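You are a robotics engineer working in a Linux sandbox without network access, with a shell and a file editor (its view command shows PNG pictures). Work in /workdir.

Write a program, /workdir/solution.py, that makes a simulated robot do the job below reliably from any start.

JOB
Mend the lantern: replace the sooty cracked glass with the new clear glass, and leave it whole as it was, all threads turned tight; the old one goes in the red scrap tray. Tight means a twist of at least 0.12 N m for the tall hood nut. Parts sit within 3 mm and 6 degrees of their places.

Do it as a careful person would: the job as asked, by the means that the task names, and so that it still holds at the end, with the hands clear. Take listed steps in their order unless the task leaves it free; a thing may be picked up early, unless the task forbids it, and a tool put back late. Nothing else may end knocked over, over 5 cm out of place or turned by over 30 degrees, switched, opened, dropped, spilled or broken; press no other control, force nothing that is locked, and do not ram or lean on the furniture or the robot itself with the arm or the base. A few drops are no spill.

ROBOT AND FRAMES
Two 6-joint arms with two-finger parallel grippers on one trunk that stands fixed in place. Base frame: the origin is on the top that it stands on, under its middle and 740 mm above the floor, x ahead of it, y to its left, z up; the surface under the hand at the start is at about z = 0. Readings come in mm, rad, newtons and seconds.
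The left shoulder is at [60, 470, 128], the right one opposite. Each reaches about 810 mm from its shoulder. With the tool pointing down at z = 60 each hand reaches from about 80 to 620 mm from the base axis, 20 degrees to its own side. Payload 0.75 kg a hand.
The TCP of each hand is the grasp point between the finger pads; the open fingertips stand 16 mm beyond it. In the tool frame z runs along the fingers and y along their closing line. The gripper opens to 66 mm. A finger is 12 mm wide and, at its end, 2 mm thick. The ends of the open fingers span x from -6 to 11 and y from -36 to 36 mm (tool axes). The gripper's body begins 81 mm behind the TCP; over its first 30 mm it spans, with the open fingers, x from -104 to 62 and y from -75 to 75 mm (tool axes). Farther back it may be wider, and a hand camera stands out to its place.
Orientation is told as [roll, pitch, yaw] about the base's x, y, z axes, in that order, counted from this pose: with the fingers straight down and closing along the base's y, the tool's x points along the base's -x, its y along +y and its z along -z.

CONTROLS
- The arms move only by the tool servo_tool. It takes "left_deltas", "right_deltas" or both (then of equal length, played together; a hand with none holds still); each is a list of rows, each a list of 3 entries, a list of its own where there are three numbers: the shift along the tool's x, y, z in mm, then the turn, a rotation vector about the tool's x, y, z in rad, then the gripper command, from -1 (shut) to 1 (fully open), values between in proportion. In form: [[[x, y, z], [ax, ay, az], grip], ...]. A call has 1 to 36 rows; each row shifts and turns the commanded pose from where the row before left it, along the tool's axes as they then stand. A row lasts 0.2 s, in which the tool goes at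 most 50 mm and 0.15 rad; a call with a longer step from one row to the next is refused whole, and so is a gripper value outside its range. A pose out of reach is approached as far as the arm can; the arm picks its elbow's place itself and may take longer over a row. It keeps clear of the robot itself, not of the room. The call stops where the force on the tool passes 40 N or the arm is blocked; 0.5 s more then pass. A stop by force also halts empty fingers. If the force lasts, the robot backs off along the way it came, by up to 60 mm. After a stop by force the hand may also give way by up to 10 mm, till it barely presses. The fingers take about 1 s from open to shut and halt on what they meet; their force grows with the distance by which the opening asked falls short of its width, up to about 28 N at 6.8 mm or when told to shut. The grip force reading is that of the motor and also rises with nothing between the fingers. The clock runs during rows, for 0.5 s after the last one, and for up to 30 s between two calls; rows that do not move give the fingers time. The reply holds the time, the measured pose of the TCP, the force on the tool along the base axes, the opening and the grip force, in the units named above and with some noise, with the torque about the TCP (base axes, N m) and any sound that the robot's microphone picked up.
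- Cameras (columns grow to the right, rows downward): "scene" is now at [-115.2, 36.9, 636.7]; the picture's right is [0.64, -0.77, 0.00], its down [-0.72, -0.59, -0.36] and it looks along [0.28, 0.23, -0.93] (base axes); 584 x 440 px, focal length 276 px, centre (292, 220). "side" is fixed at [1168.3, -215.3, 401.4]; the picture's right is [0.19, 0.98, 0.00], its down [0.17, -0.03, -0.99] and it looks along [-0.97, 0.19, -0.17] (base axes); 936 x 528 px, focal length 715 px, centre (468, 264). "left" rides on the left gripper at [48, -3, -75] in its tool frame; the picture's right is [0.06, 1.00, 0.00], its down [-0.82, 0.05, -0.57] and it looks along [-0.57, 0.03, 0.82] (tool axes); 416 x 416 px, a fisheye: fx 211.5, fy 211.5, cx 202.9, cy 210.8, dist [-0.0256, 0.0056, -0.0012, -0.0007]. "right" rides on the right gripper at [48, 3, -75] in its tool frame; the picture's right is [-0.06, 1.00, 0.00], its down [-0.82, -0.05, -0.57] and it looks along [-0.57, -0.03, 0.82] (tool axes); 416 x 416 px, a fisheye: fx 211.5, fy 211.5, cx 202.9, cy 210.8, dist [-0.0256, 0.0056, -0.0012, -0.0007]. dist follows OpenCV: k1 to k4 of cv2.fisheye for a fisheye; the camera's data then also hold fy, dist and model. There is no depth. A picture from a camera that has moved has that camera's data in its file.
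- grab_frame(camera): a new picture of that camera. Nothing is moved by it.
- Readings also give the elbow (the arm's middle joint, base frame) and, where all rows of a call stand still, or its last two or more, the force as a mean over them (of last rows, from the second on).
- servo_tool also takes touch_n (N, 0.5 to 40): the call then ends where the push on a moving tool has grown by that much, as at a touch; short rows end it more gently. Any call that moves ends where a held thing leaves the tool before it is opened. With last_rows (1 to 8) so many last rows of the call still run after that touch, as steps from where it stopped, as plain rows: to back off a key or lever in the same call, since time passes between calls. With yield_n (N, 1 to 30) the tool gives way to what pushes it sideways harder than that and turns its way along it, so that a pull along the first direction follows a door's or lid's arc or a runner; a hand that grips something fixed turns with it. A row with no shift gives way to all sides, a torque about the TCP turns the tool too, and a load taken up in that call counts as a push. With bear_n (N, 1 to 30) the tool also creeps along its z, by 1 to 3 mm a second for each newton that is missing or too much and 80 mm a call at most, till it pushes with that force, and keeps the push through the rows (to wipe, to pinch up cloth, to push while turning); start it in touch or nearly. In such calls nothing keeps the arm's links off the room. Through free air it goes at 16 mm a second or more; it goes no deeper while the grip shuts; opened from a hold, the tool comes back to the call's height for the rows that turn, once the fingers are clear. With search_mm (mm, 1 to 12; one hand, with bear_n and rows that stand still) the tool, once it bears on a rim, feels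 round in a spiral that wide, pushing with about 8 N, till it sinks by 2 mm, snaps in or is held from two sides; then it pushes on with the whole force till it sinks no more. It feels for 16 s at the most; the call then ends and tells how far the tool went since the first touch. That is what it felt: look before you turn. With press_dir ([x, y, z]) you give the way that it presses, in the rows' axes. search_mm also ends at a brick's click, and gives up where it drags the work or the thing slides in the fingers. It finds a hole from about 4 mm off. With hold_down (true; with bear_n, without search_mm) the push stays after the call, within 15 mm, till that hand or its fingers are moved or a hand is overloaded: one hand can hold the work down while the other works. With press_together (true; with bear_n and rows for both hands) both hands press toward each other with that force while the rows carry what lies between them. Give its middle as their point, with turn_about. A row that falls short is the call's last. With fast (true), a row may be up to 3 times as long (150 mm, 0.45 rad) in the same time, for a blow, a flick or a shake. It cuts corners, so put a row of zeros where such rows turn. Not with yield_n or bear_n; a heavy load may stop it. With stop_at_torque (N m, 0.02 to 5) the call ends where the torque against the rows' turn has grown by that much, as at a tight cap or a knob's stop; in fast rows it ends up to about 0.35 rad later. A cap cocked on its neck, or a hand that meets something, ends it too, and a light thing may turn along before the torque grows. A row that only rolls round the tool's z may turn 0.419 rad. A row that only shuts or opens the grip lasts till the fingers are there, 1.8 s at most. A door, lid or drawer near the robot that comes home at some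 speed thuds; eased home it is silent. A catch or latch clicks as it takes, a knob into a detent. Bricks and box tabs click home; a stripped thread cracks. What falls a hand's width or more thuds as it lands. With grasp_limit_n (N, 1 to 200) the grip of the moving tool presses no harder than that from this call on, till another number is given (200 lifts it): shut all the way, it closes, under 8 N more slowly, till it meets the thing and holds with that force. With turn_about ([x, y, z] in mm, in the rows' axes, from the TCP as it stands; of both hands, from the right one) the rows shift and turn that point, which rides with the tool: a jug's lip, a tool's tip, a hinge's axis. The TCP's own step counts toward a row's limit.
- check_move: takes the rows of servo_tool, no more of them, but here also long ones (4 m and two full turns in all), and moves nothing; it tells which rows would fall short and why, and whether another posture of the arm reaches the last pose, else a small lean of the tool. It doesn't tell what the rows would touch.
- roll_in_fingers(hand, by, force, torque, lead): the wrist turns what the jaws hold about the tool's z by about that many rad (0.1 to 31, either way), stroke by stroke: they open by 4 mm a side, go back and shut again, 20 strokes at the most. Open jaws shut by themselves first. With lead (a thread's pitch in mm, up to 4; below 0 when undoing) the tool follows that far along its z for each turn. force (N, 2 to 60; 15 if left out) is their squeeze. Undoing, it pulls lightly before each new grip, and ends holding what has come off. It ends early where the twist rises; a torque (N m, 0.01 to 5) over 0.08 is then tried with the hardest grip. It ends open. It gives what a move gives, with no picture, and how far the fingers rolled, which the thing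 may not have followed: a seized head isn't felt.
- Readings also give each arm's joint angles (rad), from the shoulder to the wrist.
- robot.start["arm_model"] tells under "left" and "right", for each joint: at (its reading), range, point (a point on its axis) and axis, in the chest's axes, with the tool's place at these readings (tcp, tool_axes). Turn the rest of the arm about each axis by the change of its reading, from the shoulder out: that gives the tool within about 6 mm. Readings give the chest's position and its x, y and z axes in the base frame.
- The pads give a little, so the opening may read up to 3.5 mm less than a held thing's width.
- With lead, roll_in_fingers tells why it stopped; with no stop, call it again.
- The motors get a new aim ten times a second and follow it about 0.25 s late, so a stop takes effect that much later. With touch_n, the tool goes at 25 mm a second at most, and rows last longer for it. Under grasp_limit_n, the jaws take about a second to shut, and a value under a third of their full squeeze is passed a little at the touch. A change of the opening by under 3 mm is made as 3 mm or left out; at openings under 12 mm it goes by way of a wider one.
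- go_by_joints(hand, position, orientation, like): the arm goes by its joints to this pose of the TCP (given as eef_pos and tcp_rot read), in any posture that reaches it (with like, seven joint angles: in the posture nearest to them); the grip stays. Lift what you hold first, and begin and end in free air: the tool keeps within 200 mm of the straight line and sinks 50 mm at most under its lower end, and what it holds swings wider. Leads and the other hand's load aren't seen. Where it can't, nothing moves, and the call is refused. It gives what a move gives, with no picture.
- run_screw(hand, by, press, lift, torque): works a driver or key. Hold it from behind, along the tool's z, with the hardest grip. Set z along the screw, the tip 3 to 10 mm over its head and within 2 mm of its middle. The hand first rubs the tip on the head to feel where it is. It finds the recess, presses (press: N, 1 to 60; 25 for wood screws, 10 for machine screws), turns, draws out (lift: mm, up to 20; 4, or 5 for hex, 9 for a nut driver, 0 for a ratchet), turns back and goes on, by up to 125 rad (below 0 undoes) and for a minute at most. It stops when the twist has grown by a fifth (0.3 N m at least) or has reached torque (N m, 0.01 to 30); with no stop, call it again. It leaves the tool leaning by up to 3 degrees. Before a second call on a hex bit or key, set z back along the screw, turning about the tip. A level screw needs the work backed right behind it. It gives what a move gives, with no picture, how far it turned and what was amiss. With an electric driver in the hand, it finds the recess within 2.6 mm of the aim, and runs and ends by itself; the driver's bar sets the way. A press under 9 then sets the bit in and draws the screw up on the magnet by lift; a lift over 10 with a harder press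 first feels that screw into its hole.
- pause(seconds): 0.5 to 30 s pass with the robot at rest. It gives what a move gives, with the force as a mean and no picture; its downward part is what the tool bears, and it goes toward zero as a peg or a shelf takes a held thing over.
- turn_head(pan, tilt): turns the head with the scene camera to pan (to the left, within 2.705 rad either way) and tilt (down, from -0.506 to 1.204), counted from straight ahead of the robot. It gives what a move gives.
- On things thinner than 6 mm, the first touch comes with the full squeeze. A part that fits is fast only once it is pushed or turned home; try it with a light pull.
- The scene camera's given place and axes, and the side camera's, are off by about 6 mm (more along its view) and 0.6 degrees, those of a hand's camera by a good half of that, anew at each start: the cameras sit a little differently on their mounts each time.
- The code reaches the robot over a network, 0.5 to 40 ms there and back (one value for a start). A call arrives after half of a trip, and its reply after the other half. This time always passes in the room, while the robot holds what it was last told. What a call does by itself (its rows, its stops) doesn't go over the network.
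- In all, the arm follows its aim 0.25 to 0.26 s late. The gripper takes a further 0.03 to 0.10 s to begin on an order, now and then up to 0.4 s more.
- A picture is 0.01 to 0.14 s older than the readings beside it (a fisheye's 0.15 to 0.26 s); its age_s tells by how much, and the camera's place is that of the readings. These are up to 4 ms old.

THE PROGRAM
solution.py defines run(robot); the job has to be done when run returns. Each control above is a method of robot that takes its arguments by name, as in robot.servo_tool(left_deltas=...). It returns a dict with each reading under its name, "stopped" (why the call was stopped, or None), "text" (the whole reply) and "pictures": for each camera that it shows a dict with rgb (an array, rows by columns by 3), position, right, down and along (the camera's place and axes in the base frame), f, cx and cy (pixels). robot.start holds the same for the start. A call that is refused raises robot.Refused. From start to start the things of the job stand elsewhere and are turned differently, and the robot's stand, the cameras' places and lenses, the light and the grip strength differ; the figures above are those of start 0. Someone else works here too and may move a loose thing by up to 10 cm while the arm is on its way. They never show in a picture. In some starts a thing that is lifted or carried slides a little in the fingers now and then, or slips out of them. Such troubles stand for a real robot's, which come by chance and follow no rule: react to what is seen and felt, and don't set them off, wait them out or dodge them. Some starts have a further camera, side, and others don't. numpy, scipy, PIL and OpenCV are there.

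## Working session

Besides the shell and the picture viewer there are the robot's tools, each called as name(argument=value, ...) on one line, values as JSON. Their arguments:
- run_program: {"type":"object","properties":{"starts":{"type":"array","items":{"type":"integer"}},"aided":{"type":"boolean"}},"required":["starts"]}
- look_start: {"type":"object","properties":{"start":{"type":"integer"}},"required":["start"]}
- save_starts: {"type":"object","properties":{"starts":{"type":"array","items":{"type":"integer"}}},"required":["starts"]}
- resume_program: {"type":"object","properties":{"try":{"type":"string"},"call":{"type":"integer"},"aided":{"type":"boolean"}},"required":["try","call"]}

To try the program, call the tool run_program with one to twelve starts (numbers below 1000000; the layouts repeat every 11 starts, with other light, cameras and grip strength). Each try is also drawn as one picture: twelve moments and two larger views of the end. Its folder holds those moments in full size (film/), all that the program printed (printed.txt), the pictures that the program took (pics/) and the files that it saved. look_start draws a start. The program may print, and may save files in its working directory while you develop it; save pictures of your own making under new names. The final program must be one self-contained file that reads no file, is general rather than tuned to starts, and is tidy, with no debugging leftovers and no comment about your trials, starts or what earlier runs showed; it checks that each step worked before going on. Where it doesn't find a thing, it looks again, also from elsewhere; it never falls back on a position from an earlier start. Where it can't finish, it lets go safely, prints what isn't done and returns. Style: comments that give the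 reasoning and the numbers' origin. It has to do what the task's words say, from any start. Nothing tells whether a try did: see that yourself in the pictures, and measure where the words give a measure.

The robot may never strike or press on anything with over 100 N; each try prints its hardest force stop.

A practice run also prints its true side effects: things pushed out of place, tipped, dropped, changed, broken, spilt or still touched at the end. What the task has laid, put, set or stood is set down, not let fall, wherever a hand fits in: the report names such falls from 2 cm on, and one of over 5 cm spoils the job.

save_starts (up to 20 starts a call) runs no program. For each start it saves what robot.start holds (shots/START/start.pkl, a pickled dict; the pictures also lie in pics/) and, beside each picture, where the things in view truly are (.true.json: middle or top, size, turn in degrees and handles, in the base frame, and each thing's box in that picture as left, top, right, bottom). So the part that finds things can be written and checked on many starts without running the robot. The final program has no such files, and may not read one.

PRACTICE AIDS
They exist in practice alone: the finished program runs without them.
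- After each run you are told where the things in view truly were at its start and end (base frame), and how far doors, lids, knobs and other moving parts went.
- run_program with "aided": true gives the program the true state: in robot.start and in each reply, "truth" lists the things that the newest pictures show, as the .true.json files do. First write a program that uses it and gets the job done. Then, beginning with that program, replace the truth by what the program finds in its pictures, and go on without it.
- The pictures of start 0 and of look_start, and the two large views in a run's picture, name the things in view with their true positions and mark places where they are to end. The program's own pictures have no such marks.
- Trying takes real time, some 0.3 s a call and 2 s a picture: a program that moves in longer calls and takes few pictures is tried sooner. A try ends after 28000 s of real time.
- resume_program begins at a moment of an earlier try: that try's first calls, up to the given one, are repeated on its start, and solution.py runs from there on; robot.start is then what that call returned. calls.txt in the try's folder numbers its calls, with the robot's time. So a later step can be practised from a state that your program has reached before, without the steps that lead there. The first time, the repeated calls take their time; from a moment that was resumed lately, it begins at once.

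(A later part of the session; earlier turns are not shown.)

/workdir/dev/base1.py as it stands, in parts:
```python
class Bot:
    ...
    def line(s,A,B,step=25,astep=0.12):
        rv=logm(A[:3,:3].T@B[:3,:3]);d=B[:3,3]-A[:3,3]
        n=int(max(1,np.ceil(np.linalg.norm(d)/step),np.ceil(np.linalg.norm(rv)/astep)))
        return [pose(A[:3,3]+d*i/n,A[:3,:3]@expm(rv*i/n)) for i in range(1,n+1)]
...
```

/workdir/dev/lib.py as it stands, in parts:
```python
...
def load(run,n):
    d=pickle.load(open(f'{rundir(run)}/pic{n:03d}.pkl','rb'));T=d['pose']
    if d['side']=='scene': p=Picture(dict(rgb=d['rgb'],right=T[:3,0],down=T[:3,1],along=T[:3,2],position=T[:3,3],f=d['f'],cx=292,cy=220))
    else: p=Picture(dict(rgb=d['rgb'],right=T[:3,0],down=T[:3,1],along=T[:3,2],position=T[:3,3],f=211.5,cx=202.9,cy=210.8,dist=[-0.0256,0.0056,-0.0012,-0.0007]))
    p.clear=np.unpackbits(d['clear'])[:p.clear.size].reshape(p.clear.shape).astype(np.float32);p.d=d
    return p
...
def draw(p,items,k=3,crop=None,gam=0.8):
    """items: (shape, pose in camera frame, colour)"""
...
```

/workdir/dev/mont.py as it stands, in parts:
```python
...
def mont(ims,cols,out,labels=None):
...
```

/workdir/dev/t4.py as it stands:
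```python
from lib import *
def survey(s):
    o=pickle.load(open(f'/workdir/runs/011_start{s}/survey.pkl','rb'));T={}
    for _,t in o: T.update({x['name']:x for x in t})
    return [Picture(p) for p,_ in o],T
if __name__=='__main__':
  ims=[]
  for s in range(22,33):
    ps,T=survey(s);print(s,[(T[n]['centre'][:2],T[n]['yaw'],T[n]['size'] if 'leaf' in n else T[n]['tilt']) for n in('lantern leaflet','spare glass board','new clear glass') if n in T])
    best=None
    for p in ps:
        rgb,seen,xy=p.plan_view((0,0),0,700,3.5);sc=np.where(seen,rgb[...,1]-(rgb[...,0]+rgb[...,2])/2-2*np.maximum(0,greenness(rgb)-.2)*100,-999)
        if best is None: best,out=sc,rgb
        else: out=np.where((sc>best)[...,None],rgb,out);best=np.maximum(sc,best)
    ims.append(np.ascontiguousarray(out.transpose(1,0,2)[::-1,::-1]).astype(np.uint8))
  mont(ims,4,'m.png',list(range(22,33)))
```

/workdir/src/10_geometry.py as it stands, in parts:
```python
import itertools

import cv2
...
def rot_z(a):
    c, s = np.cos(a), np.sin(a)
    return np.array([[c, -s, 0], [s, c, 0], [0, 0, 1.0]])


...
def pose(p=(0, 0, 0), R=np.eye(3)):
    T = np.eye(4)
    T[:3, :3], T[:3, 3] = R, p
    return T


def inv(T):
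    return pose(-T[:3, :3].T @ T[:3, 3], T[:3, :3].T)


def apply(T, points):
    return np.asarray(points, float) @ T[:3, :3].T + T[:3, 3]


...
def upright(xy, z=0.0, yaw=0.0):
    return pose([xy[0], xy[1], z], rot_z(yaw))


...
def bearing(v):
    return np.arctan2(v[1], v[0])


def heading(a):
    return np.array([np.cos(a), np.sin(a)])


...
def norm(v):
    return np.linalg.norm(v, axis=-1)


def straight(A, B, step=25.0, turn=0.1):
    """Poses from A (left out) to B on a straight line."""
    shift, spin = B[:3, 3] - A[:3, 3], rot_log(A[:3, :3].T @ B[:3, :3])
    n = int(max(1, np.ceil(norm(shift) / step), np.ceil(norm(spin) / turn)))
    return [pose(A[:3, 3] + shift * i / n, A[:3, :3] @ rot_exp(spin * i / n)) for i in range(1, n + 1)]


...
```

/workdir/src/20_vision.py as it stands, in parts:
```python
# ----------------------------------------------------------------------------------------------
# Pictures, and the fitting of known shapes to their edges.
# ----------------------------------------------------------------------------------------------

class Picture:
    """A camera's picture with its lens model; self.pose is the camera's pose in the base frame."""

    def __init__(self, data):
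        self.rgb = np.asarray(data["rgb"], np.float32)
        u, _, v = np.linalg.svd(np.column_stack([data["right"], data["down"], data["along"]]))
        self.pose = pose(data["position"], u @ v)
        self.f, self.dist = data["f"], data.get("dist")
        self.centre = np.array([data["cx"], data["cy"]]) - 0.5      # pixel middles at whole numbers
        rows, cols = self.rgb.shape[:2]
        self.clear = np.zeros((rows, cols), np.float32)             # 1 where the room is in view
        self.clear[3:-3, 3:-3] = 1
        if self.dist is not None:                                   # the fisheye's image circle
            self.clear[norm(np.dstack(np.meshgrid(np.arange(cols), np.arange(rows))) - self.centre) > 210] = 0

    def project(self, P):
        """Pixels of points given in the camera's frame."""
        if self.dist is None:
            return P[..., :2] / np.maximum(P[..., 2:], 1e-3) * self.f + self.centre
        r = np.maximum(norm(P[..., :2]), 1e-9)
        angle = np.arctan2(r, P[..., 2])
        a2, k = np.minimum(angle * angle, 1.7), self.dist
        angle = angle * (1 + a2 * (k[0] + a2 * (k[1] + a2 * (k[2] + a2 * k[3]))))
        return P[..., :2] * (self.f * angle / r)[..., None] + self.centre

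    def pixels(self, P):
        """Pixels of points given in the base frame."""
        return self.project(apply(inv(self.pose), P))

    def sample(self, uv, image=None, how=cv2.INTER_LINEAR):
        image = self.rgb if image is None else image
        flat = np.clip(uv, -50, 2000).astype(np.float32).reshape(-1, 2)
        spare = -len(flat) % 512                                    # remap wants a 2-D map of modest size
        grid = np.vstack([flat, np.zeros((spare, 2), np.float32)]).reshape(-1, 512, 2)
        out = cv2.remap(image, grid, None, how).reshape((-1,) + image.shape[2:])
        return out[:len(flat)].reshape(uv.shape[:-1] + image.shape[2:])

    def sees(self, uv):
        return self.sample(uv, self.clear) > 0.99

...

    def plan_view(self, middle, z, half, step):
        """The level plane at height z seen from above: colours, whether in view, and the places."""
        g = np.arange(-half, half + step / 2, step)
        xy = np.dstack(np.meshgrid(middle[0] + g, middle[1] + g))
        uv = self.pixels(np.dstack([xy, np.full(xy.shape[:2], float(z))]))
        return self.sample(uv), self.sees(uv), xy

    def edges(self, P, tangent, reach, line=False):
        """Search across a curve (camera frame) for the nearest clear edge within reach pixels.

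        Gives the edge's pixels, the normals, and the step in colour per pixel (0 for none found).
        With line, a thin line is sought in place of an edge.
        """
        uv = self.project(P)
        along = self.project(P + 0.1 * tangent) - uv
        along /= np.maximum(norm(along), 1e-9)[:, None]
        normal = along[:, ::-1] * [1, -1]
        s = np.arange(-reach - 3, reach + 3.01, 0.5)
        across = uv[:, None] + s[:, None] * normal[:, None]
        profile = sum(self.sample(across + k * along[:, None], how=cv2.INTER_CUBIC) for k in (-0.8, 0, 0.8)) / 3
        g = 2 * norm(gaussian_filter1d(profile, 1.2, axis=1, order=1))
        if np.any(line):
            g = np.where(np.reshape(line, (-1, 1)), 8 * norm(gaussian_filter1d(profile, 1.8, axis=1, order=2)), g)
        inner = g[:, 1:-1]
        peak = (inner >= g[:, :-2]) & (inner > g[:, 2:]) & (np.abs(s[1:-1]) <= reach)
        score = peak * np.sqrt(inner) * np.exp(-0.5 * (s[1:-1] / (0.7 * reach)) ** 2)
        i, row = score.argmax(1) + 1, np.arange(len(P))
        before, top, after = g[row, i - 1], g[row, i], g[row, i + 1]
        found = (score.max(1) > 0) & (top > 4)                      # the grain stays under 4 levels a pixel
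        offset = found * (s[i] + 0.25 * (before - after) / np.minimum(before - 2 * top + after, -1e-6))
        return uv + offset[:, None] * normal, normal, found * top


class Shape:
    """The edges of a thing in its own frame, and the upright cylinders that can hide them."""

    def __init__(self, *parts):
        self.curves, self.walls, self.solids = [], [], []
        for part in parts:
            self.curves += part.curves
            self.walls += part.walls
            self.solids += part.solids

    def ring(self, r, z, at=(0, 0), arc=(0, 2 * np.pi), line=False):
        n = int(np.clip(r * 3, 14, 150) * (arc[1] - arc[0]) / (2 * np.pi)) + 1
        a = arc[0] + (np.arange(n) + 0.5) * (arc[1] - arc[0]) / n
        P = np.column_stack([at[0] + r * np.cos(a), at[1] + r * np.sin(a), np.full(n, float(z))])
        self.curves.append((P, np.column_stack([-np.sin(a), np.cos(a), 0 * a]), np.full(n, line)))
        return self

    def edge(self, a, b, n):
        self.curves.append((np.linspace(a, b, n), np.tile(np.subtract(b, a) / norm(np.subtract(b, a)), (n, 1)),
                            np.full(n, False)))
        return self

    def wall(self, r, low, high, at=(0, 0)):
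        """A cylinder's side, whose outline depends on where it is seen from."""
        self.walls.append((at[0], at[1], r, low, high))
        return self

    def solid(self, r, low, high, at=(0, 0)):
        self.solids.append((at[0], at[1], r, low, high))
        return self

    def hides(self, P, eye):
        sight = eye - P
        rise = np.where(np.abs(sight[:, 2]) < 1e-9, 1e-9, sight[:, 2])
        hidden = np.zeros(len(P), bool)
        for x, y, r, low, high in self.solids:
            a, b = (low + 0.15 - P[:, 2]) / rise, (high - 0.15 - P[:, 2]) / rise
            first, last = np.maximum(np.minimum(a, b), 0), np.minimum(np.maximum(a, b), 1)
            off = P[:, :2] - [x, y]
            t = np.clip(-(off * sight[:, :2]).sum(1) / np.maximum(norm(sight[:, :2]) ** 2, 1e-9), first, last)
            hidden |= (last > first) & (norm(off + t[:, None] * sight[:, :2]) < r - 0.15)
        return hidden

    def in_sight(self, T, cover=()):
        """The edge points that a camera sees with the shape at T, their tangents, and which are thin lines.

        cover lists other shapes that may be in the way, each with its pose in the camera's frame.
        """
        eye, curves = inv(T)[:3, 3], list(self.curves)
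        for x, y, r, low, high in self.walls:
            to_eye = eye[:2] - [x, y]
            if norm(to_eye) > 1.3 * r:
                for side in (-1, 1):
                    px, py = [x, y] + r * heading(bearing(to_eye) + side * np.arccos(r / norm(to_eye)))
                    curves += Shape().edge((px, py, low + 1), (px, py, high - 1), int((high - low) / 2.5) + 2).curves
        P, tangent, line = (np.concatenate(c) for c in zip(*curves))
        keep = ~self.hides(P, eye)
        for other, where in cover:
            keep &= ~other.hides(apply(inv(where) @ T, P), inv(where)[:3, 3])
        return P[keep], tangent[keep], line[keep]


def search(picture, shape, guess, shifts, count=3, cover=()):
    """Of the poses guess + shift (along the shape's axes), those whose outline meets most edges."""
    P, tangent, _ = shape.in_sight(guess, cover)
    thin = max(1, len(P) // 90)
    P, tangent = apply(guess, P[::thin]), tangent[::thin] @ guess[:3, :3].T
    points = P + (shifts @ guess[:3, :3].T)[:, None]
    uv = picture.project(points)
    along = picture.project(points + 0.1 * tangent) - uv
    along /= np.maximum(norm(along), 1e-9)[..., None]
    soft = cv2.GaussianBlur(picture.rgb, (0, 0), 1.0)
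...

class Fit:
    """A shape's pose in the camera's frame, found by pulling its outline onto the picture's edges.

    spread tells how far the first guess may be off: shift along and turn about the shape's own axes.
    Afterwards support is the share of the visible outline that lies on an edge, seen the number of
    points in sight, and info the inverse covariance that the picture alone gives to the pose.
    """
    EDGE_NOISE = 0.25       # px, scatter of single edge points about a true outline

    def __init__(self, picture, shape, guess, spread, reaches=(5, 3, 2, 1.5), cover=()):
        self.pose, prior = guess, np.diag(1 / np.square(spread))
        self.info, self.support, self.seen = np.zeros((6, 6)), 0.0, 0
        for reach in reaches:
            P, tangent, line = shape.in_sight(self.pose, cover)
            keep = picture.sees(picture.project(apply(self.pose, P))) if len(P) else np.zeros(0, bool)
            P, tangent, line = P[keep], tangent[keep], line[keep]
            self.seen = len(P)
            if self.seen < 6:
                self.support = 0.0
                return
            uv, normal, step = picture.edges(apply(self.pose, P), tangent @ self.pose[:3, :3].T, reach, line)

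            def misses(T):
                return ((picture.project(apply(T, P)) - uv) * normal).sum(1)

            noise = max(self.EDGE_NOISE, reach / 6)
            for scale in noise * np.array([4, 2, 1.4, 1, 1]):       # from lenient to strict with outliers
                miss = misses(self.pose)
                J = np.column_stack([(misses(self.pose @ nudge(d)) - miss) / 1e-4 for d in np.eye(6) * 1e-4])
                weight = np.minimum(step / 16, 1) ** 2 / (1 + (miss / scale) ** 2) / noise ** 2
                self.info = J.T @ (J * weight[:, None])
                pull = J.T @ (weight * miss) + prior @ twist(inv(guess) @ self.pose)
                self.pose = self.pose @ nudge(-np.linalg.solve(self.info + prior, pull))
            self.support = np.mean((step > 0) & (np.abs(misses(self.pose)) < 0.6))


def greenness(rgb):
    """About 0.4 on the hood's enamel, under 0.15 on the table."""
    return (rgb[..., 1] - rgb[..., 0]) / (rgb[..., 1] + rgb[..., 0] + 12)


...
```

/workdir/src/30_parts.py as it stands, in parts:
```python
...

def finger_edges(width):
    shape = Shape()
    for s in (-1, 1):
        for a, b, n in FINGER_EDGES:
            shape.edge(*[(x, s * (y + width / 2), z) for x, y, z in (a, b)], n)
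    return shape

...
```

View /workdir/dev/m.png

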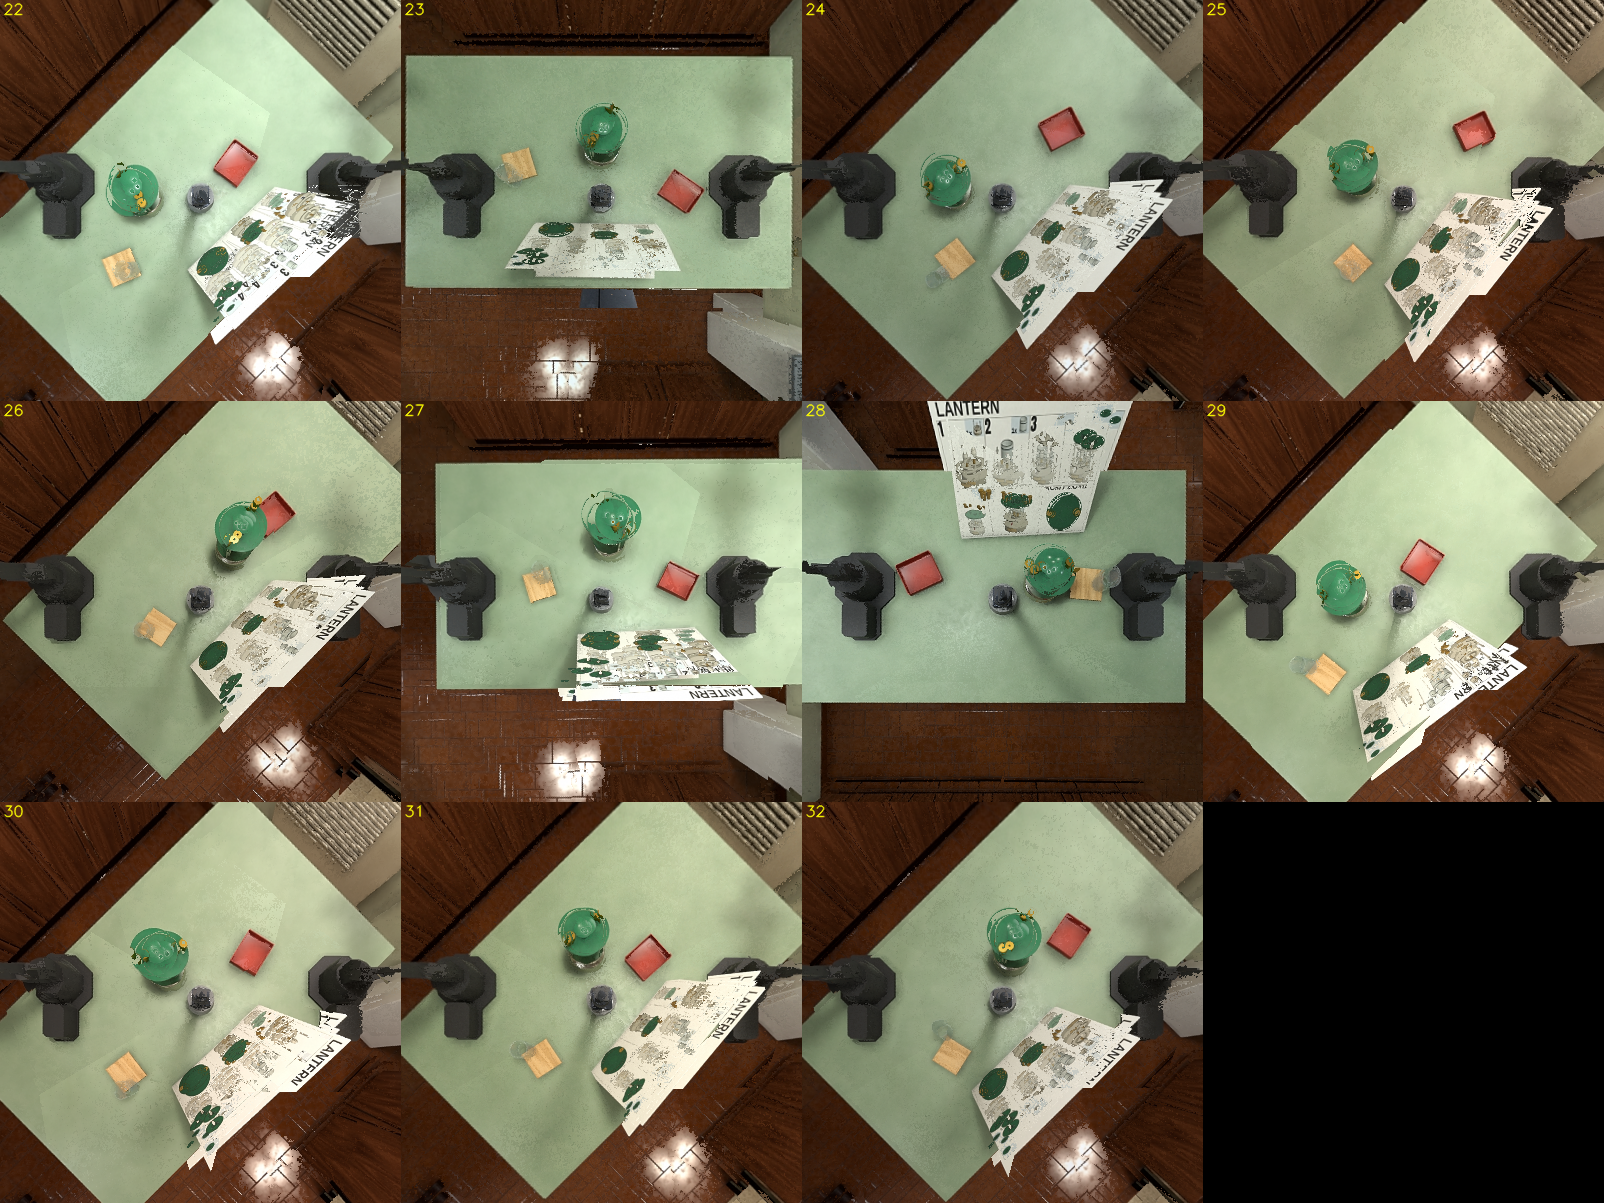

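```bash
cd /workdir/dev; cat > t5.py <<'E'
from t4 import *
def tints(p):
    l=np.log(cv2.GaussianBlur(p.rgb,(0,0),.7)+8);t=np.dstack([l[...,0]-l[...,1],l[...,2]-l[...,1],l[...,1]])
    m=(t[...,0]<-.02)&(t[...,0]>-.35)&(t[...,1]<-.03)&(t[...,2]>4.3)&(p.clear>0)
    return t-np.median(t[m],0),np.median(t[m],0)
boards={0:None}
acc={}
def add(n,p,t,P):
    uv=p.pixels(P);k=p.sees(uv);v=p.sample(uv,t)[k];acc.setdefault(n,[]).append(v)
g=np.array([(x,y,0) for x in np.linspace(-1,1,9) for y in np.linspace(-1,1,9)]);ring=np.array([(np.cos(a),np.sin(a),0) for a in np.arange(0,6.28,.2)])
tabs=[]
for s in range(22,33):
    ps,T=survey(s)
    for p in ps[:2]:
        t,tb=tints(p);tabs.append(tb);c=T['green hood']['centre']
        add('hood',p,t,ring*42+[c[0],c[1],142]);add('tray',p,t,g*30+T['scrap']['top'])
        for n in ('tall hood nut',): add('nut',p,t,g*3+T[n]['centre']+[0,0,15])
        if 'spare glass board' in T: add('board',p,t,g*35+T['spare glass board']['centre'])
        if s in(23,27): add('table',p,t,g*[50,400,0]+[390,0,0]);add('floor',p,t,g*[30,400,0]+[560,0,0])
        if s==28: add('table',p,t,g*[60,250,0]+[-250,0,0]);add('paper',p,t,g*[20,170,0]+[260,-70,0])
print(np.percentile(tabs,[0,50,100],0))
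for n,v in acc.items(): print(n,*np.percentile(np.vstack(v),[5,25,50,75,95],0).T)
acc={}
for run in ('003_1','003_5'): pass
ps,T=survey(28);p=ps[0];Image.fromarray(cv2.resize(p.rgb.astype(np.uint8)[30:230,200:460],None,fx=4,fy=4,interpolation=cv2.INTER_CUBIC)).save('m.png');print(p.pose,p.f)
E
python3 t5.py; grep -h -A12 leaflet /workdir/shots/6/pics/*.true.json | head -40 | tr -d ' \n' | cut -c1-400
```

```text
[[-0.14 -0.25  5.07]
 [-0.08 -0.21  5.17]
 [-0.05 -0.18  5.38]]
hood [-0.64 -0.6  -0.55 -0.5   0.16] [-0.57 -0.16 -0.15 -0.13 -0.11] [-0.66 -0.41 -0.33 -0.27 -0.2 ]
tray [0.58 0.71 0.77 0.82 0.87] [0.02 0.05 0.07 0.1  0.13] [-0.69 -0.6  -0.53 -0.45 -0.29]
nut [0.05 0.27 0.34 0.38 0.45] [-1.05 -0.8  -0.74 -0.58 -0.04] [-1.04 -0.62 -0.41 -0.12  0.2 ]
board [0.2  0.27 0.3  0.31 0.34] [-0.24 -0.21 -0.18 -0.14 -0.03] [-0.26 -0.09 -0.03  0.02  0.07]
table [-0.02 -0.01 -0.01 -0.    0.01] [-0.03 -0.02 -0.01 -0.    0.02] [-0.24 -0.04  0.01  0.05  0.11]
floor [0.56 0.64 0.69 0.72 0.77] [-0.53 -0.43 -0.28 -0.07  0.12] [-2.96 -2.25 -1.66 -1.52 -1.42]
paper [-0.46  0.1   0.11  0.12  0.18] [-0.15  0.03  0.11  0.12  0.12] [-0.82 -0.24  0.04  0.16  0.24]
[[  -0.     -0.93    0.36 -102.  ]
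 [  -1.      0.     -0.     -0.1 ]
 [  -0.     -0.36   -0.93  636.7 ]
 [   0.      0.      0.      1.  ]] 287.6
```

View /workdir/dev/m.png

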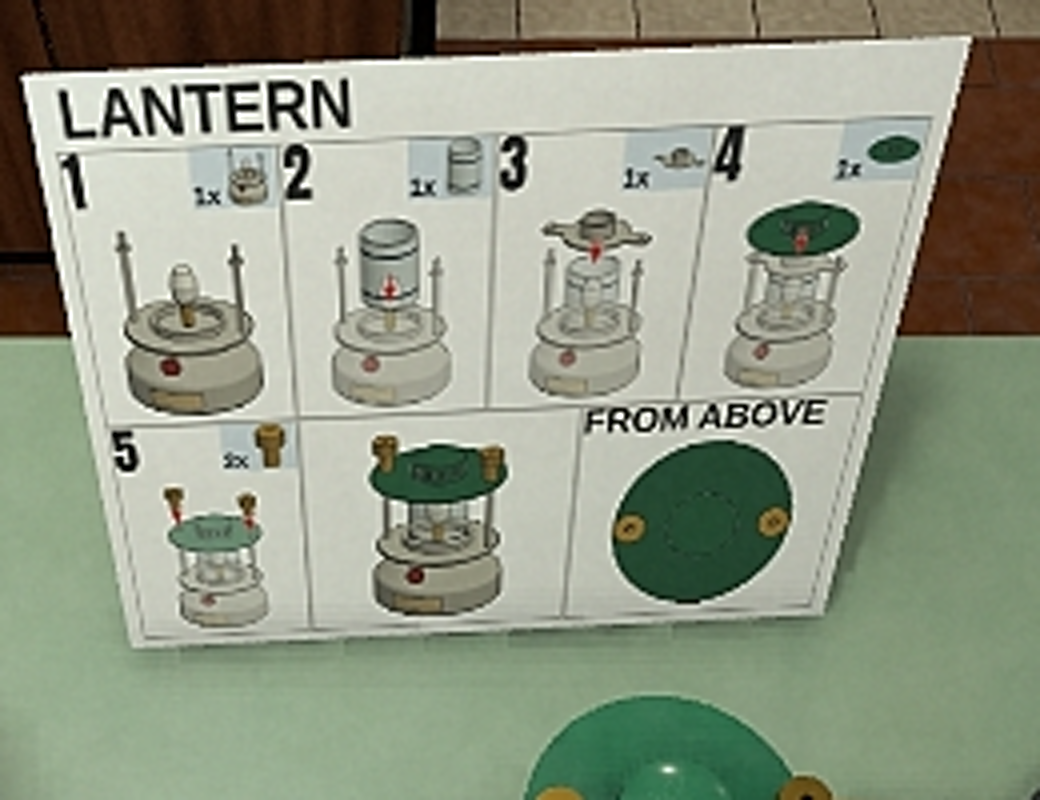

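```bash
cd /workdir/dev; cat > t6.py <<'E'
from t4 import *
ps,T=survey(28);p=ps[0]
def back(u,v,z):
    d=p.pose[:3,:3]@np.r_[(np.array([200+u/4-.5,30+v/4-.5])-p.centre)/p.f,1];return p.pose[:3,3]+d*(z-p.pose[2,3])/d[2]
for z in (0,10,20): a,b=back(132,648,z),back(825,615,z);print(a,b,norm(a-b))
for z in (250,265): a,b=back(22,75,z),back(970,37,z);print(a,b,norm(a-b))
ims=[load('009',33).rgb,load('009',39).rgb,load('009',34).rgb,load('007',49).rgb]
ims=[i.astype(np.uint8) for i in ims]
d=pickle.load(open('/workdir/shots/3/start.pkl','rb'));e=pickle.load(open('/workdir/shots/6/start.pkl','rb'))
mont([d['pictures']['side']['rgb'],e['pictures']['side']['rgb']],2,'m.png')
E
python3 t6.py
```

```text
[219.95 145.11   0.  ] [ 242.32 -285.94    0.  ] 431.63492785531076
[214.89 142.83  10.  ] [ 236.91 -281.46   10.  ] 424.85567659325153
[209.83 140.55  20.  ] [ 231.51 -276.97   20.  ] 418.0764253311923
[393.53 161.6  250.  ] [ 418.22 -288.16  250.  ] 450.4363049702328
[374.31 155.32 265.  ] [ 398.04 -276.99  265.  ] 432.96398902879633
```

View /workdir/dev/m.png

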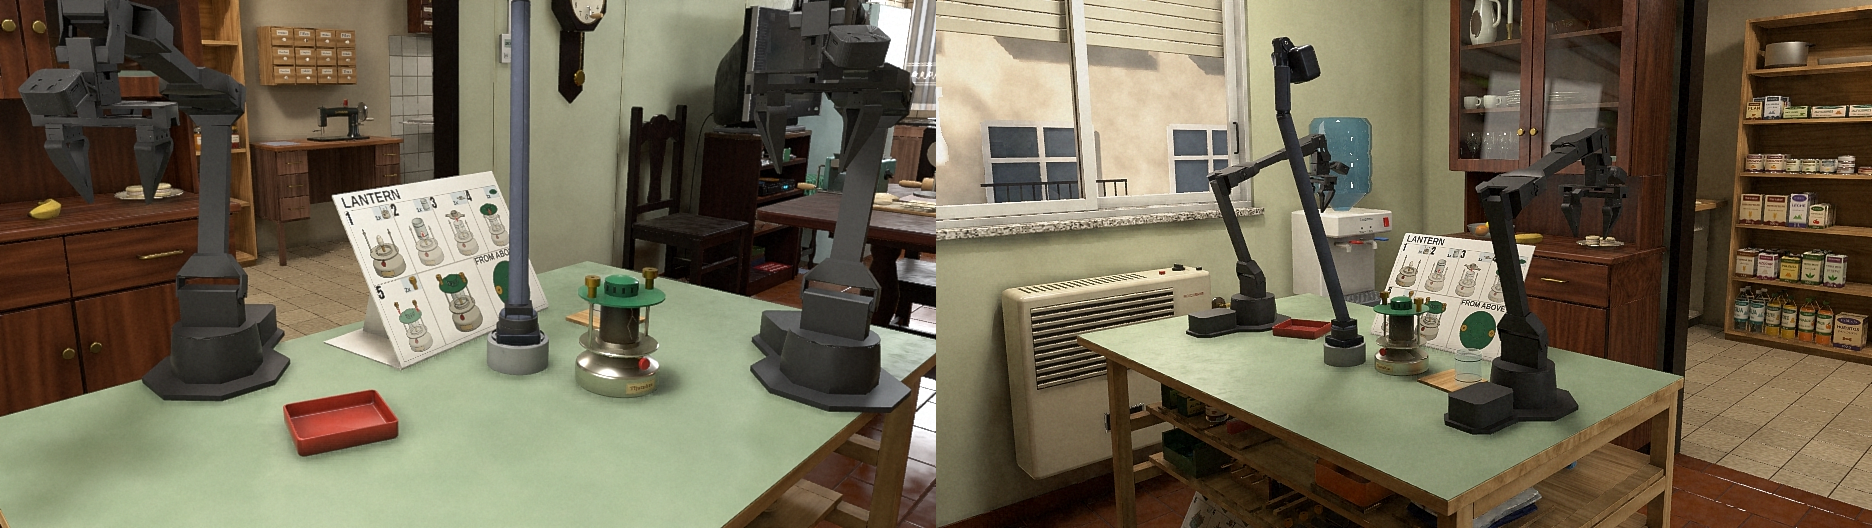

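```bash
cd /workdir/dev; cat > t7.py <<'E'
from lib import *
ims=[]
for n,c in [(10,(210,190)),(18,(210,190)),(19,(210,190)),(20,(210,190)),(22,(210,190)),(23,(210,160)),(38,(208,70)),(40,(208,70))]:
    p=load('007',n);ims.append(draw(p,[],4,[c[0]-50,c[1]-55,c[0]+50,c[1]+55],.6))
mont(ims,4,'m.png',[10,18,19,20,22,23,38,40])
E
python3 t7.py
```

```text
(no output)
```

View /workdir/dev/m.png

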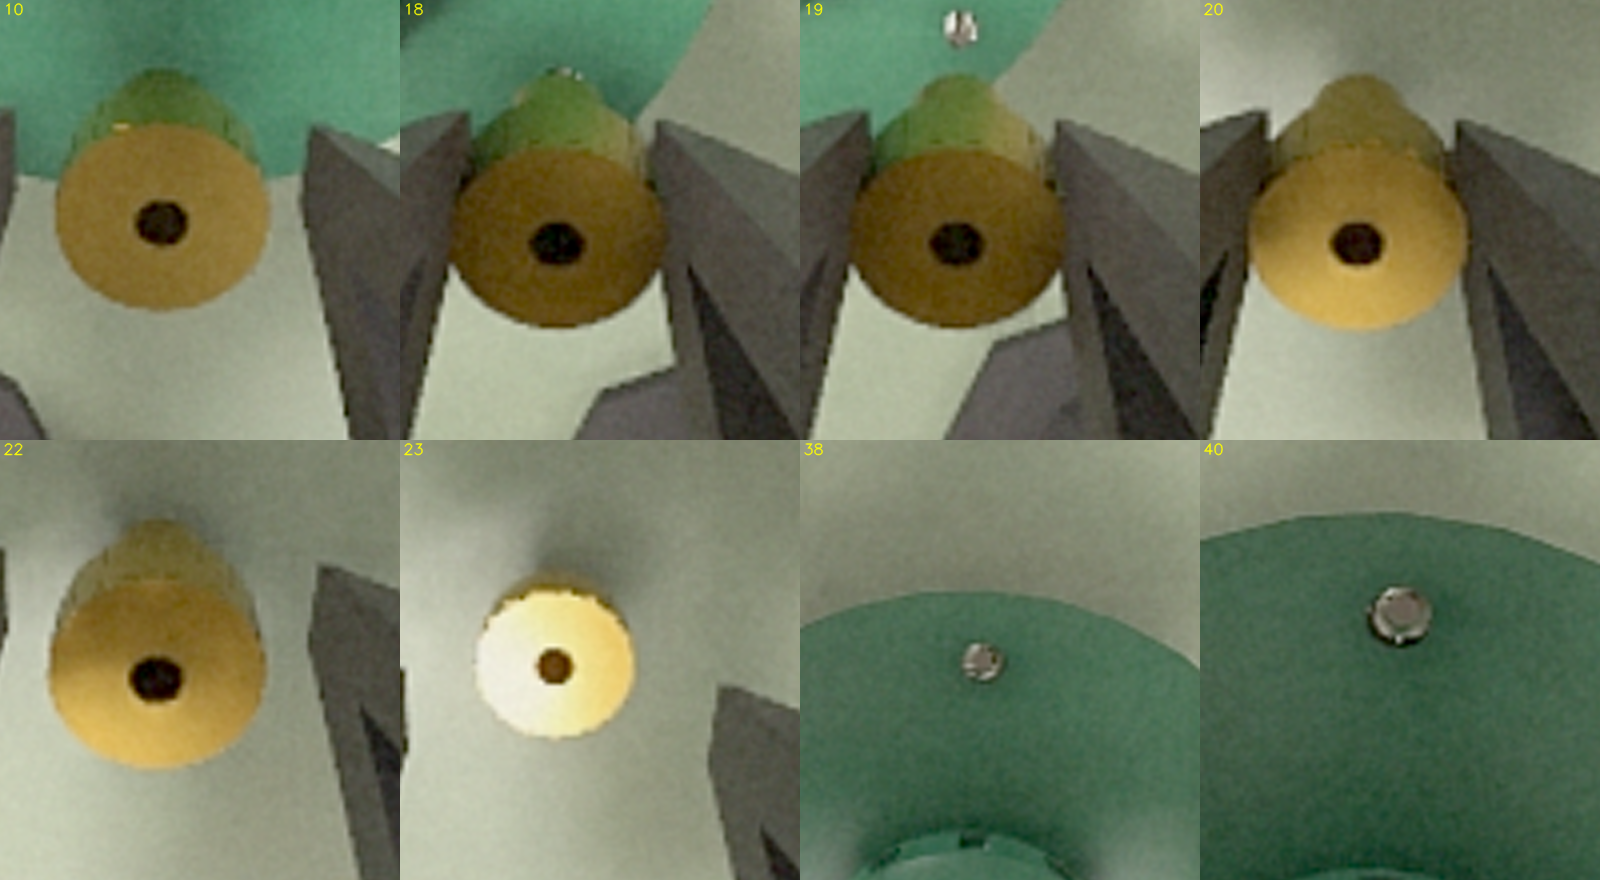

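```bash
cd /workdir; python3 - <<'E'
s=open('src/10_geometry.py').read()
s=s.replace("import itertools\n","import functools\nimport itertools\n")
s=s.replace('''def straight(A, B''','''def ramp(x, none, full):
    """0 at none, 1 at full."""
    return np.clip((x - none) / (full - none), 0, 1)


def straight(A, B''')
open('src/10_geometry.py','w').write(s)

s=open('src/20_vision.py').read()
a=s.index('    def plan_view'); b=s.index('    def edges')
s=s[:a]+'''    @functools.cached_property
    def tints(self):
        """Per pixel the logs of red over green, of blue over green, and of green, less the table's.

        The pale green table fills most of any view, so this takes out colour cast and exposure.
        """
        red, green, blue = np.log(cv2.GaussianBlur(self.rgb, (0, 0), 0.7) + 8).transpose(2, 0, 1)
        tints = np.dstack([red - green, blue - green, green])
        pale = (red < green - 0.02) & (red > green - 0.3) & (blue < green - 0.03) & (green > 4.2) & (self.clear > 0)
        return tints - np.median(tints[pale], axis=0) if pale.any() else tints

    def share(self, colour, P):
        """How well points (base frame) match a colour, from 0 to 1, and whether they are in view."""
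        uv = self.pixels(P)
        return colour(*np.moveaxis(self.sample(uv, self.tints), -1, 0)), self.sees(uv)

'''+s[b:]

a=s.index('class Shape'); b=s.index('    def hides')
s=s[:a]+'''class Shape:
    """The edges of a thing in its own frame, and the upright cylinders that can hide them."""

    def __init__(self, *parts):
        self.curves, self.walls, self.solids = [], [], []       # a curve: points, tangents, whether round the axis
        for part in parts:
            self.curves += part.curves
            self.walls += part.walls
            self.solids += part.solids

    def ring(self, r, z, x=0.0, arc=(0, 2 * np.pi)):
        n = int(np.clip(r * 3, 14, 150) * (arc[1] - arc[0]) / (2 * np.pi)) + 1
        a = arc[0] + (np.arange(n) + 0.5) * (arc[1] - arc[0]) / n
        P = np.column_stack([x + r * np.cos(a), r * np.sin(a), np.full(n, float(z))])
        self.curves.append((P, np.column_stack([-np.sin(a), np.cos(a), 0 * a]), x == 0))
        return self

    def edge(self, a, b, n):
        along = np.subtract(b, a) / norm(np.subtract(b, a))
        self.curves.append((np.linspace(a, b, n), np.tile(along, (n, 1)), False))
        return self

    def rectangle(self, length, width, z, corner):
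        """Four sides that stop short of the rounded corners."""
        x, y = length / 2, width / 2
        for s in (-1, 1):
            self.edge((corner - x, s * y, z), (x - corner, s * y, z), 40)
            self.edge((s * x, corner - y, z), (s * x, y - corner, z), 40)
        return self

    def solid(self, r, low, high, x=0.0):
        self.solids.append((x, r, low, high))
        return self

    def post(self, r, low, high, x=0.0):
        """A solid whose side shows an outline, which depends on where it is seen from."""
        self.walls.append((x, r, low, high))
        return self.solid(r, low, high, x)

    def at(self, x, z):
        """A copy that stands elsewhere in the plane y = 0."""
        copy = Shape()
        copy.curves = [(P + [x, 0, z], tangent, round_ and x == 0) for P, tangent, round_ in self.curves]
        copy.walls, copy.solids = ([(u + x, r, low + z, high + z) for u, r, low, high in cylinders]
                                   for cylinders in (self.walls, self.solids))
        return copy

    def only(self, round_):
        """Just the rings round the axis, which look alike however it is turned, or just the rest."""
        part = Shape()
        part.curves, part.solids = [c for c in self.curves if c[2] == round_], self.solids if round_ else []
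        return part

'''+s[b:]
a=s.index('    def hides'); b=s.index('class Fit')
s=s[:a]+'''    def hides(self, P, eye):
        sight = eye - P
        rise = np.where(np.abs(sight[:, 2]) < 1e-9, 1e-9, sight[:, 2])
        hidden = np.zeros(len(P), bool)
        for x, r, low, high in self.solids:                     # each taken 0.15 small, so as not to hide its own rim
            a, b = (low + 0.15 - P[:, 2]) / rise, (high - 0.15 - P[:, 2]) / rise
            first, last = np.maximum(np.minimum(a, b), 0), np.minimum(np.maximum(a, b), 1)
            off = P[:, :2] - [x, 0]
            t = np.clip(-(off * sight[:, :2]).sum(1) / np.maximum(norm(sight[:, :2]) ** 2, 1e-9), first, last)
            hidden |= (last > first) & (norm(off + t[:, None] * sight[:, :2]) < r - 0.15)
        return hidden

    def in_sight(self, T, cover=()):
        """The edge points that a camera sees with the shape at T in its frame, and their tangents.

        cover lists other shapes that may be in the way, each with its pose in the camera's frame.
        """
        eye, outline = inv(T)[:3, 3], Shape(self)
        for x, r, low, high in self.walls:
            to_eye = eye[:2] - [x, 0]
            if norm(to_eye) > max(1.3 * r, 0.15 * abs(eye[2] - high)):      # seen end on, a side has no outline
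                for side in (-1, 1):
                    px, py = [x, 0] + r * heading(bearing(to_eye) + side * np.arccos(r / norm(to_eye)))
                    outline.edge((px, py, low + 1), (px, py, high - 1), int((high - low) / 4) + 2)
        P, tangent = (np.concatenate([curve[i] for curve in outline.curves]) for i in (0, 1))
        keep = ~self.hides(P, eye)
        for other, where in cover:
            keep &= ~other.hides(apply(inv(where) @ T, P), inv(where)[:3, 3])
        return P[keep], tangent[keep]


def offsets(sideways=0.0, step=1.0, heights=(0.0,), turns=(0.0,)):
    """Rows of x, y, z and turn about z: a disc of shifts, at each of some heights and turns."""
    g = np.arange(-np.ceil(sideways / step), np.ceil(sideways / step) + 1) * step
    rows = np.stack(np.meshgrid(g, g, heights, turns), axis=-1).reshape(-1, 4)
    return rows[norm(rows[:, :2]) <= sideways + step / 2]


def search(picture, shape, guess, trials, count=3, cover=()):
    """Of the poses guess + offset (camera frame), the few distinct ones whose outline meets most edges."""
    P, tangent = shape.in_sight(guess, cover)
    if len(P) < 6:
        return [guess]
    thin = max(1, len(P) // 70)
    spin = np.exp(1j * trials[:, 3:])

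    def pixels(points):
        xy = (points[:, 0] + 1j * points[:, 1]) * spin
        placed = np.stack([xy.real, xy.imag, points[:, 2] + 0 * xy.real], axis=-1) + trials[:, None, :3]
        return picture.project(apply(guess, placed))

    uv = pixels(P[::thin])
    along = pixels(P[::thin] + 0.1 * tangent[::thin]) - uv
    along /= np.maximum(norm(along), 1e-9)[..., None]
    soft = cv2.GaussianBlur(picture.rgb, (0, 0), 0.9)
    du, dv = (picture.sample(uv, cv2.Sobel(soft, cv2.CV_32F, *d, scale=1 / 8)) for d in ((1, 0), (0, 1)))
    across = norm(du * along[..., 1:] - dv * along[..., :1]) - norm(du * along[..., :1] + dv * along[..., 1:])
    seen = picture.sees(uv)
    # Capped, so that a whole faint outline beats a few glaring edges.
    score = (seen * across / (np.abs(across) + 4)).sum(1) / np.maximum(seen.sum(1), 0.6 * uv.shape[1])
    best = []
    while len(best) < count and score.max() > -2:
        i = score.argmax()
        best.append(guess @ pose(trials[i, :3], rot_z(trials[i, 3])))
        score[norm(uv - uv[i]).mean(1) < 3] = -2
    return best


'''+s[b:]
s=s.replace("def edges(self, P, tangent, reach, line=False):","def edges(self, P, tangent, reach):")
s=s.replace("        With line, a thin line is sought in place of an edge.\n","")
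s=s.replace('''        if np.any(line):
            g = np.where(np.reshape(line, (-1, 1)), 8 * norm(gaussian_filter1d(profile, 1.8, axis=1, order=2)), g)
''','')
s=s.replace("P, tangent, line = shape.in_sight(self.pose, cover)","P, tangent = shape.in_sight(self.pose, cover)")
s=s.replace("P, tangent, line = P[keep], tangent[keep], line[keep]","P, tangent = P[keep], tangent[keep]")
s=s.replace("reach, line)","reach)")
a=s.index('def greenness')
s=s[:a]+'''class Pattern:
    """Points of an upright thing that show a colour, and points round it that do not."""

    def __init__(self, colour, inside, outside):
        self.colour, self.points = colour, np.vstack([inside, outside])
        self.weights = np.r_[np.full(len(inside), 1 / len(inside)), np.full(len(outside), -1 / len(outside))]

    def find(self, pictures, middle, half, step, turns=(0.0,), heights=(0.0,), shun=()):
        """Its best place within half of middle (x, y, z) and away from the places to shun: score (to 1) and pose."""
        rim, n = int(norm(self.points[:, :2]).max() / step) + 2, 2 * int(half / step) + 1
        g = (np.arange(n + 2 * rim) - rim - n // 2) * step
        xy = np.dstack(np.meshgrid(middle[0] + g, middle[1] + g, indexing="ij"))
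        places = xy[rim:-rim, rim:-rim]
        allowed = np.all([norm(places - p) > 20 for p in shun] + [norm(places - middle[:2]) <= half], axis=0)
        best = (-1.0, pose(middle))
        for z in middle[2] + np.array(heights):
            plans = {}
            for level in np.unique(self.points[:, 2]):
                views = [p.share(self.colour, np.dstack([xy, np.full(xy.shape[:2], z + level)])) for p in pictures]
                plans[level] = sum(seen * (match - 0.5) for match, seen in views) / np.maximum(
                    sum(seen for _, seen in views), 1)
            for turn in turns:
                cells = np.round((self.points @ rot_z(turn).T)[:, :2] / step).astype(int) + rim
                score = allowed * sum(w * plans[level][i:i + n, j:j + n]
                                      for (i, j), level, w in zip(cells, self.points[:, 2], self.weights))
                if score.max() > best[0]:
                    best = score.max(), upright(places.reshape(-1, 2)[score.argmax()], z, turn)
        return best
'''
open('src/20_vision.py','w').write(s)

s=open('src/30_parts.py').read()
fing=s[s.index('def finger_edges'):]
open('src/35_fingers.py','w').write(fing)
open('src/30_parts.py','w').write('''
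# ----------------------------------------------------------------------------------------------
# The things of the job.  Each has its origin in the middle of its top.  The sizes were measured
# on pictures of the calibrated hand camera, the colours as Picture.tints gives them.
# ----------------------------------------------------------------------------------------------

def table_green(red, blue, light):
    return ramp(np.hypot(red, blue), 0.09, 0.05) * ramp(light, -1.0, -0.7)


def enamel_green(red, blue, light):
    return ramp(red, -0.15, -0.35)


def brass_yellow(red, blue, light):
    return ramp(blue, -0.25, -0.45) * ramp(red, 0.05, 0.15) * ramp(red + blue, 0.15, 0.0)


def tray_red(red, blue, light):
    return ramp(red, 0.35, 0.5) * ramp(red + blue, 0.3, 0.5) * ramp(light, -1.4, -1.0)


def board_orange(red, blue, light):
    return ramp(red, 0.12, 0.2) * ramp(red, 0.6, 0.5) * ramp(blue, 0.03, -0.05) * ramp(light, -0.9, -0.6)


def paper_white(red, blue, light):
    return ramp(np.minimum(red, blue), 0.02, 0.06) * ramp(red, 0.3, 0.2) * ramp(light, -0.6, -0.3)


def circles(radii, z, n=24):
    return np.array([(*(r * heading(2 * np.pi * i / n)), z) for r in radii for i in range(n)])


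def frames(length, width, insets, z):
    """Points along a rectangle's sides, at each inset from them."""
    return np.array([(*(np.array(p) * s * [length / 2 - d, width / 2 - d]), z) for d in insets for s in (-1, 1)
                     for t in np.linspace(-0.8, 0.8, 6) for p in ((t, 1), (1, t))])


class Kind:
    """What is known beforehand about one kind of thing."""

    def __init__(self, height, radius, shape=None, pattern=None, period=0.0, seat=None, grip=None):
        self.height, self.radius, self.shape, self.pattern = height, radius, shape, pattern
        self.period = period        # the turn after which it looks the same; 0 for a round thing
        self.seat = seat            # the height of its top over the table when it is on the lantern
        if grip:
            # Its width between the pads, the opening to come down with, the TCP's height over its top, and
            # the squeeze in N.
            self.width, self.opening, self.grip_z, self.squeeze = grip


STUD_X, STUD_R, HOLE_R = 52.0, 2.9, 3.3


def tank_shape():
    """The deck, and the two rods, each with a shoulder for the collar and a threaded stud above it."""
    shape = Shape().ring(58.0, -83.5).solid(58.0, -86.0, -83.5)
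    for x in (-STUD_X, STUD_X):
        shape.ring(5.8, -13.3, x).solid(5.8, -16.0, -13.3, x).ring(STUD_R, -0.8, x).post(STUD_R, -13.0, -0.8, x)
    return shape


def collar_shape():
    """A tube on a disc with two ears."""
    shape = Shape().ring(15.8, 0.0).ring(19.0, 0.0).solid(19.0, -16.0, 0.0).solid(37.0, -19.0, -16.0)
    for s in (-1, 1):
        shape.ring(37.0, -16.3, arc=s * np.pi / 2 + np.array([-1.28, 1.28])).ring(HOLE_R, -16.0, s * STUD_X)
        shape.edge((s * 61.0, -5.0, -16.3), (s * 61.0, 5.0, -16.3), 6)
        for y in (-9.0, 9.0):
            shape.edge((s * 38.0, y, -16.3), (s * 57.0, y, -16.3), 12)
        for x in (38.0, 45.0, 52.0):
            shape.solid(9.0, -19.0, -16.0, s * x)
    return shape


def hood_shape():
    """A flat brim with two holes, and a dome."""
    shape = Shape().ring(64.0, -26.6).solid(64.0, -29.0, -26.6).solid(25.0, -26.6, -7.0).solid(16.0, -7.0, -2.0)
    return shape.ring(HOLE_R, -26.6, -STUD_X).ring(HOLE_R, -26.6, STUD_X)


def nut_shape():
    """A knurled head with a bore, on a thinner shank."""
    return Shape().ring(11.0, 0.0).ring(2.5, 0.0).post(11.0, -14.0, 0.0).ring(11.0, -14.0).post(6.5, -30.0, -14.0).ring(6.5, -30.0)


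def leaflet_points(across, heights):
    """Points of the leaflet's sheet, which leans back by 31 degrees; across is a list of y."""
    return np.array([(0.6 * z, y, z) for z in heights for y in across])


TANK = Kind(149.0, 66.0, tank_shape(), period=np.pi)
GLASS = Kind(70.0, 29.0, Shape().ring(29.0, 0.0).ring(26.0, 0.0), seat=136.0, grip=(58.0, 66.0, -8.0, 10))
COLLAR = Kind(19.0, 62.0, collar_shape(), period=np.pi, seat=155.0, grip=(37.6, 52.0, 2.5, 12))
HOOD = Kind(29.0, 64.0, hood_shape(), Pattern(enamel_green, circles((44, 52, 60), -26.6), circles((68, 75), -26.6)),
            np.pi, seat=168.0, grip=(49.7, 66.0, -6.0, 15))
NUT = Kind(30.0, 11.0, nut_shape(), Pattern(brass_yellow, circles((5, 8.5), 0.0, 12), circles((18,), 0.0, 12)),
           seat=172.0, grip=(21.0, 32.0, 3.0, 10))
TRAY = Kind(25.0, 85.0, Shape().rectangle(130.0, 110.0, 0.0, 10.0),
            Pattern(tray_red, frames(130, 110, (6, 16, 35), 0.0), frames(130, 110, (-8, -16), 0.0)), np.pi)
BOARD = Kind(8.0, 78.0, Shape().rectangle(110.0, 110.0, 0.0, 4.0),
             Pattern(board_orange, frames(110, 110, (4, 12, 30), 0.0), frames(110, 110, (-5, -12), 0.0)), np.pi / 2)
LEAFLET = Pattern(paper_white, leaflet_points(np.linspace(-200, 200, 9), (15, 75, 135, 195, 255)),
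                  np.vstack([leaflet_points((-230, 230), (15, 75, 135, 195, 255)),
                             leaflet_points(np.linspace(-200, 200, 5), (-15, 290))]))


''')
E
cd dev; cat > t8.py <<'E'
from t4 import *
import time
def leaf(ps):
    sc,T=LEAFLET.find(ps,np.zeros(3),480,10,np.arange(0,6.28,.06));return sc,T
ims=[]
for s in range(22,33):
    ps,T=survey(s);ps=[ps[0],ps[1],ps[3]];t0=time.time();sl,Lf=leaf(ps);t1=time.time()
    out=[]
    for k,n,key in((HOOD,'green hood','centre'),(TRAY,'scrap','top'),(BOARD,'new clear glass','centre')):
        sc,P=k.pattern.find(ps,np.array([0,0,k.seat or k.height]),560,5,[0] if k is HOOD else np.arange(0,k.period,.1))
        print('%.2f'%sc,np.round(P[:2,3]-T[n][key][:2]),end=' ');out.append((k.shape,inv(ps[0].pose)@P,(255,255,0)))
    print(s,'leaf %.2f'%sl,Lf[:2,3],'%.1f %.1f'%(t1-t0,time.time()-t1))
    out.append((LEAFLET.points[:45],inv(ps[0].pose)@Lf,(255,0,0)));ims.append(cv2.resize(draw(ps[0],out,2),None,fx=.34,fy=.34,interpolation=cv2.INTER_AREA))
mont(ims,4,'m.png')
E
python3 t8.py
```

```text
0.87 [ 1. -2.] 0.86 [-6.  5.] 0.89 [ 7. 39.] 22 leaf 0.78 [ -90. -100.] 0.2 0.3
0.76 [ 0. -1.] 0.86 [-4.  2.] 0.81 [ 58. -19.] 23 leaf 0.67 [-60.  10.] 0.1 0.3
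0.75 [ 0. -2.] 0.83 [-6.  6.] 0.82 [ 61. -54.] 24 leaf 0.80 [-100.  -90.] 0.1 0.3
0.71 [-6. -4.] 0.84 [-14.   0.] 0.84 [26. -7.] 25 leaf 0.78 [-120.  -60.] 0.1 0.3
0.74 [-5.  3.] 0.65 [ 1. -6.] 0.71 [ 17. -37.] 26 leaf 0.75 [ -60. -100.] 0.1 0.3
0.74 [-10.   0.] 0.82 [-6. 14.] 0.82 [-39.  15.] 27 leaf 0.69 [ -90. -120.] 0.2 0.6
0.82 [-1.  0.] 0.85 [-10.  -5.] 0.86 [ 2. 36.] 28 leaf 0.87 [220. -80.] 0.3 0.6
0.78 [-2.  0.] 0.83 [-3.  6.] 0.92 [-33. -64.] 29 leaf 0.77 [-180.   10.] 0.3 0.6
0.72 [0. 4.] 0.88 [-4.  3.] 0.86 [53. 18.] 30 leaf 0.79 [-140.  -50.] 0.3 0.6
0.75 [-6.  0.] 0.82 [-5.  2.] 0.95 [-23. -48.] 31 leaf 0.76 [-90. -80.] 0.2 0.3
0.72 [-6.  3.] 0.87 [-9. 10.] 0.91 [-92. -20.] 32 leaf 0.76 [-150.  -30.] 0.1 0.3
```

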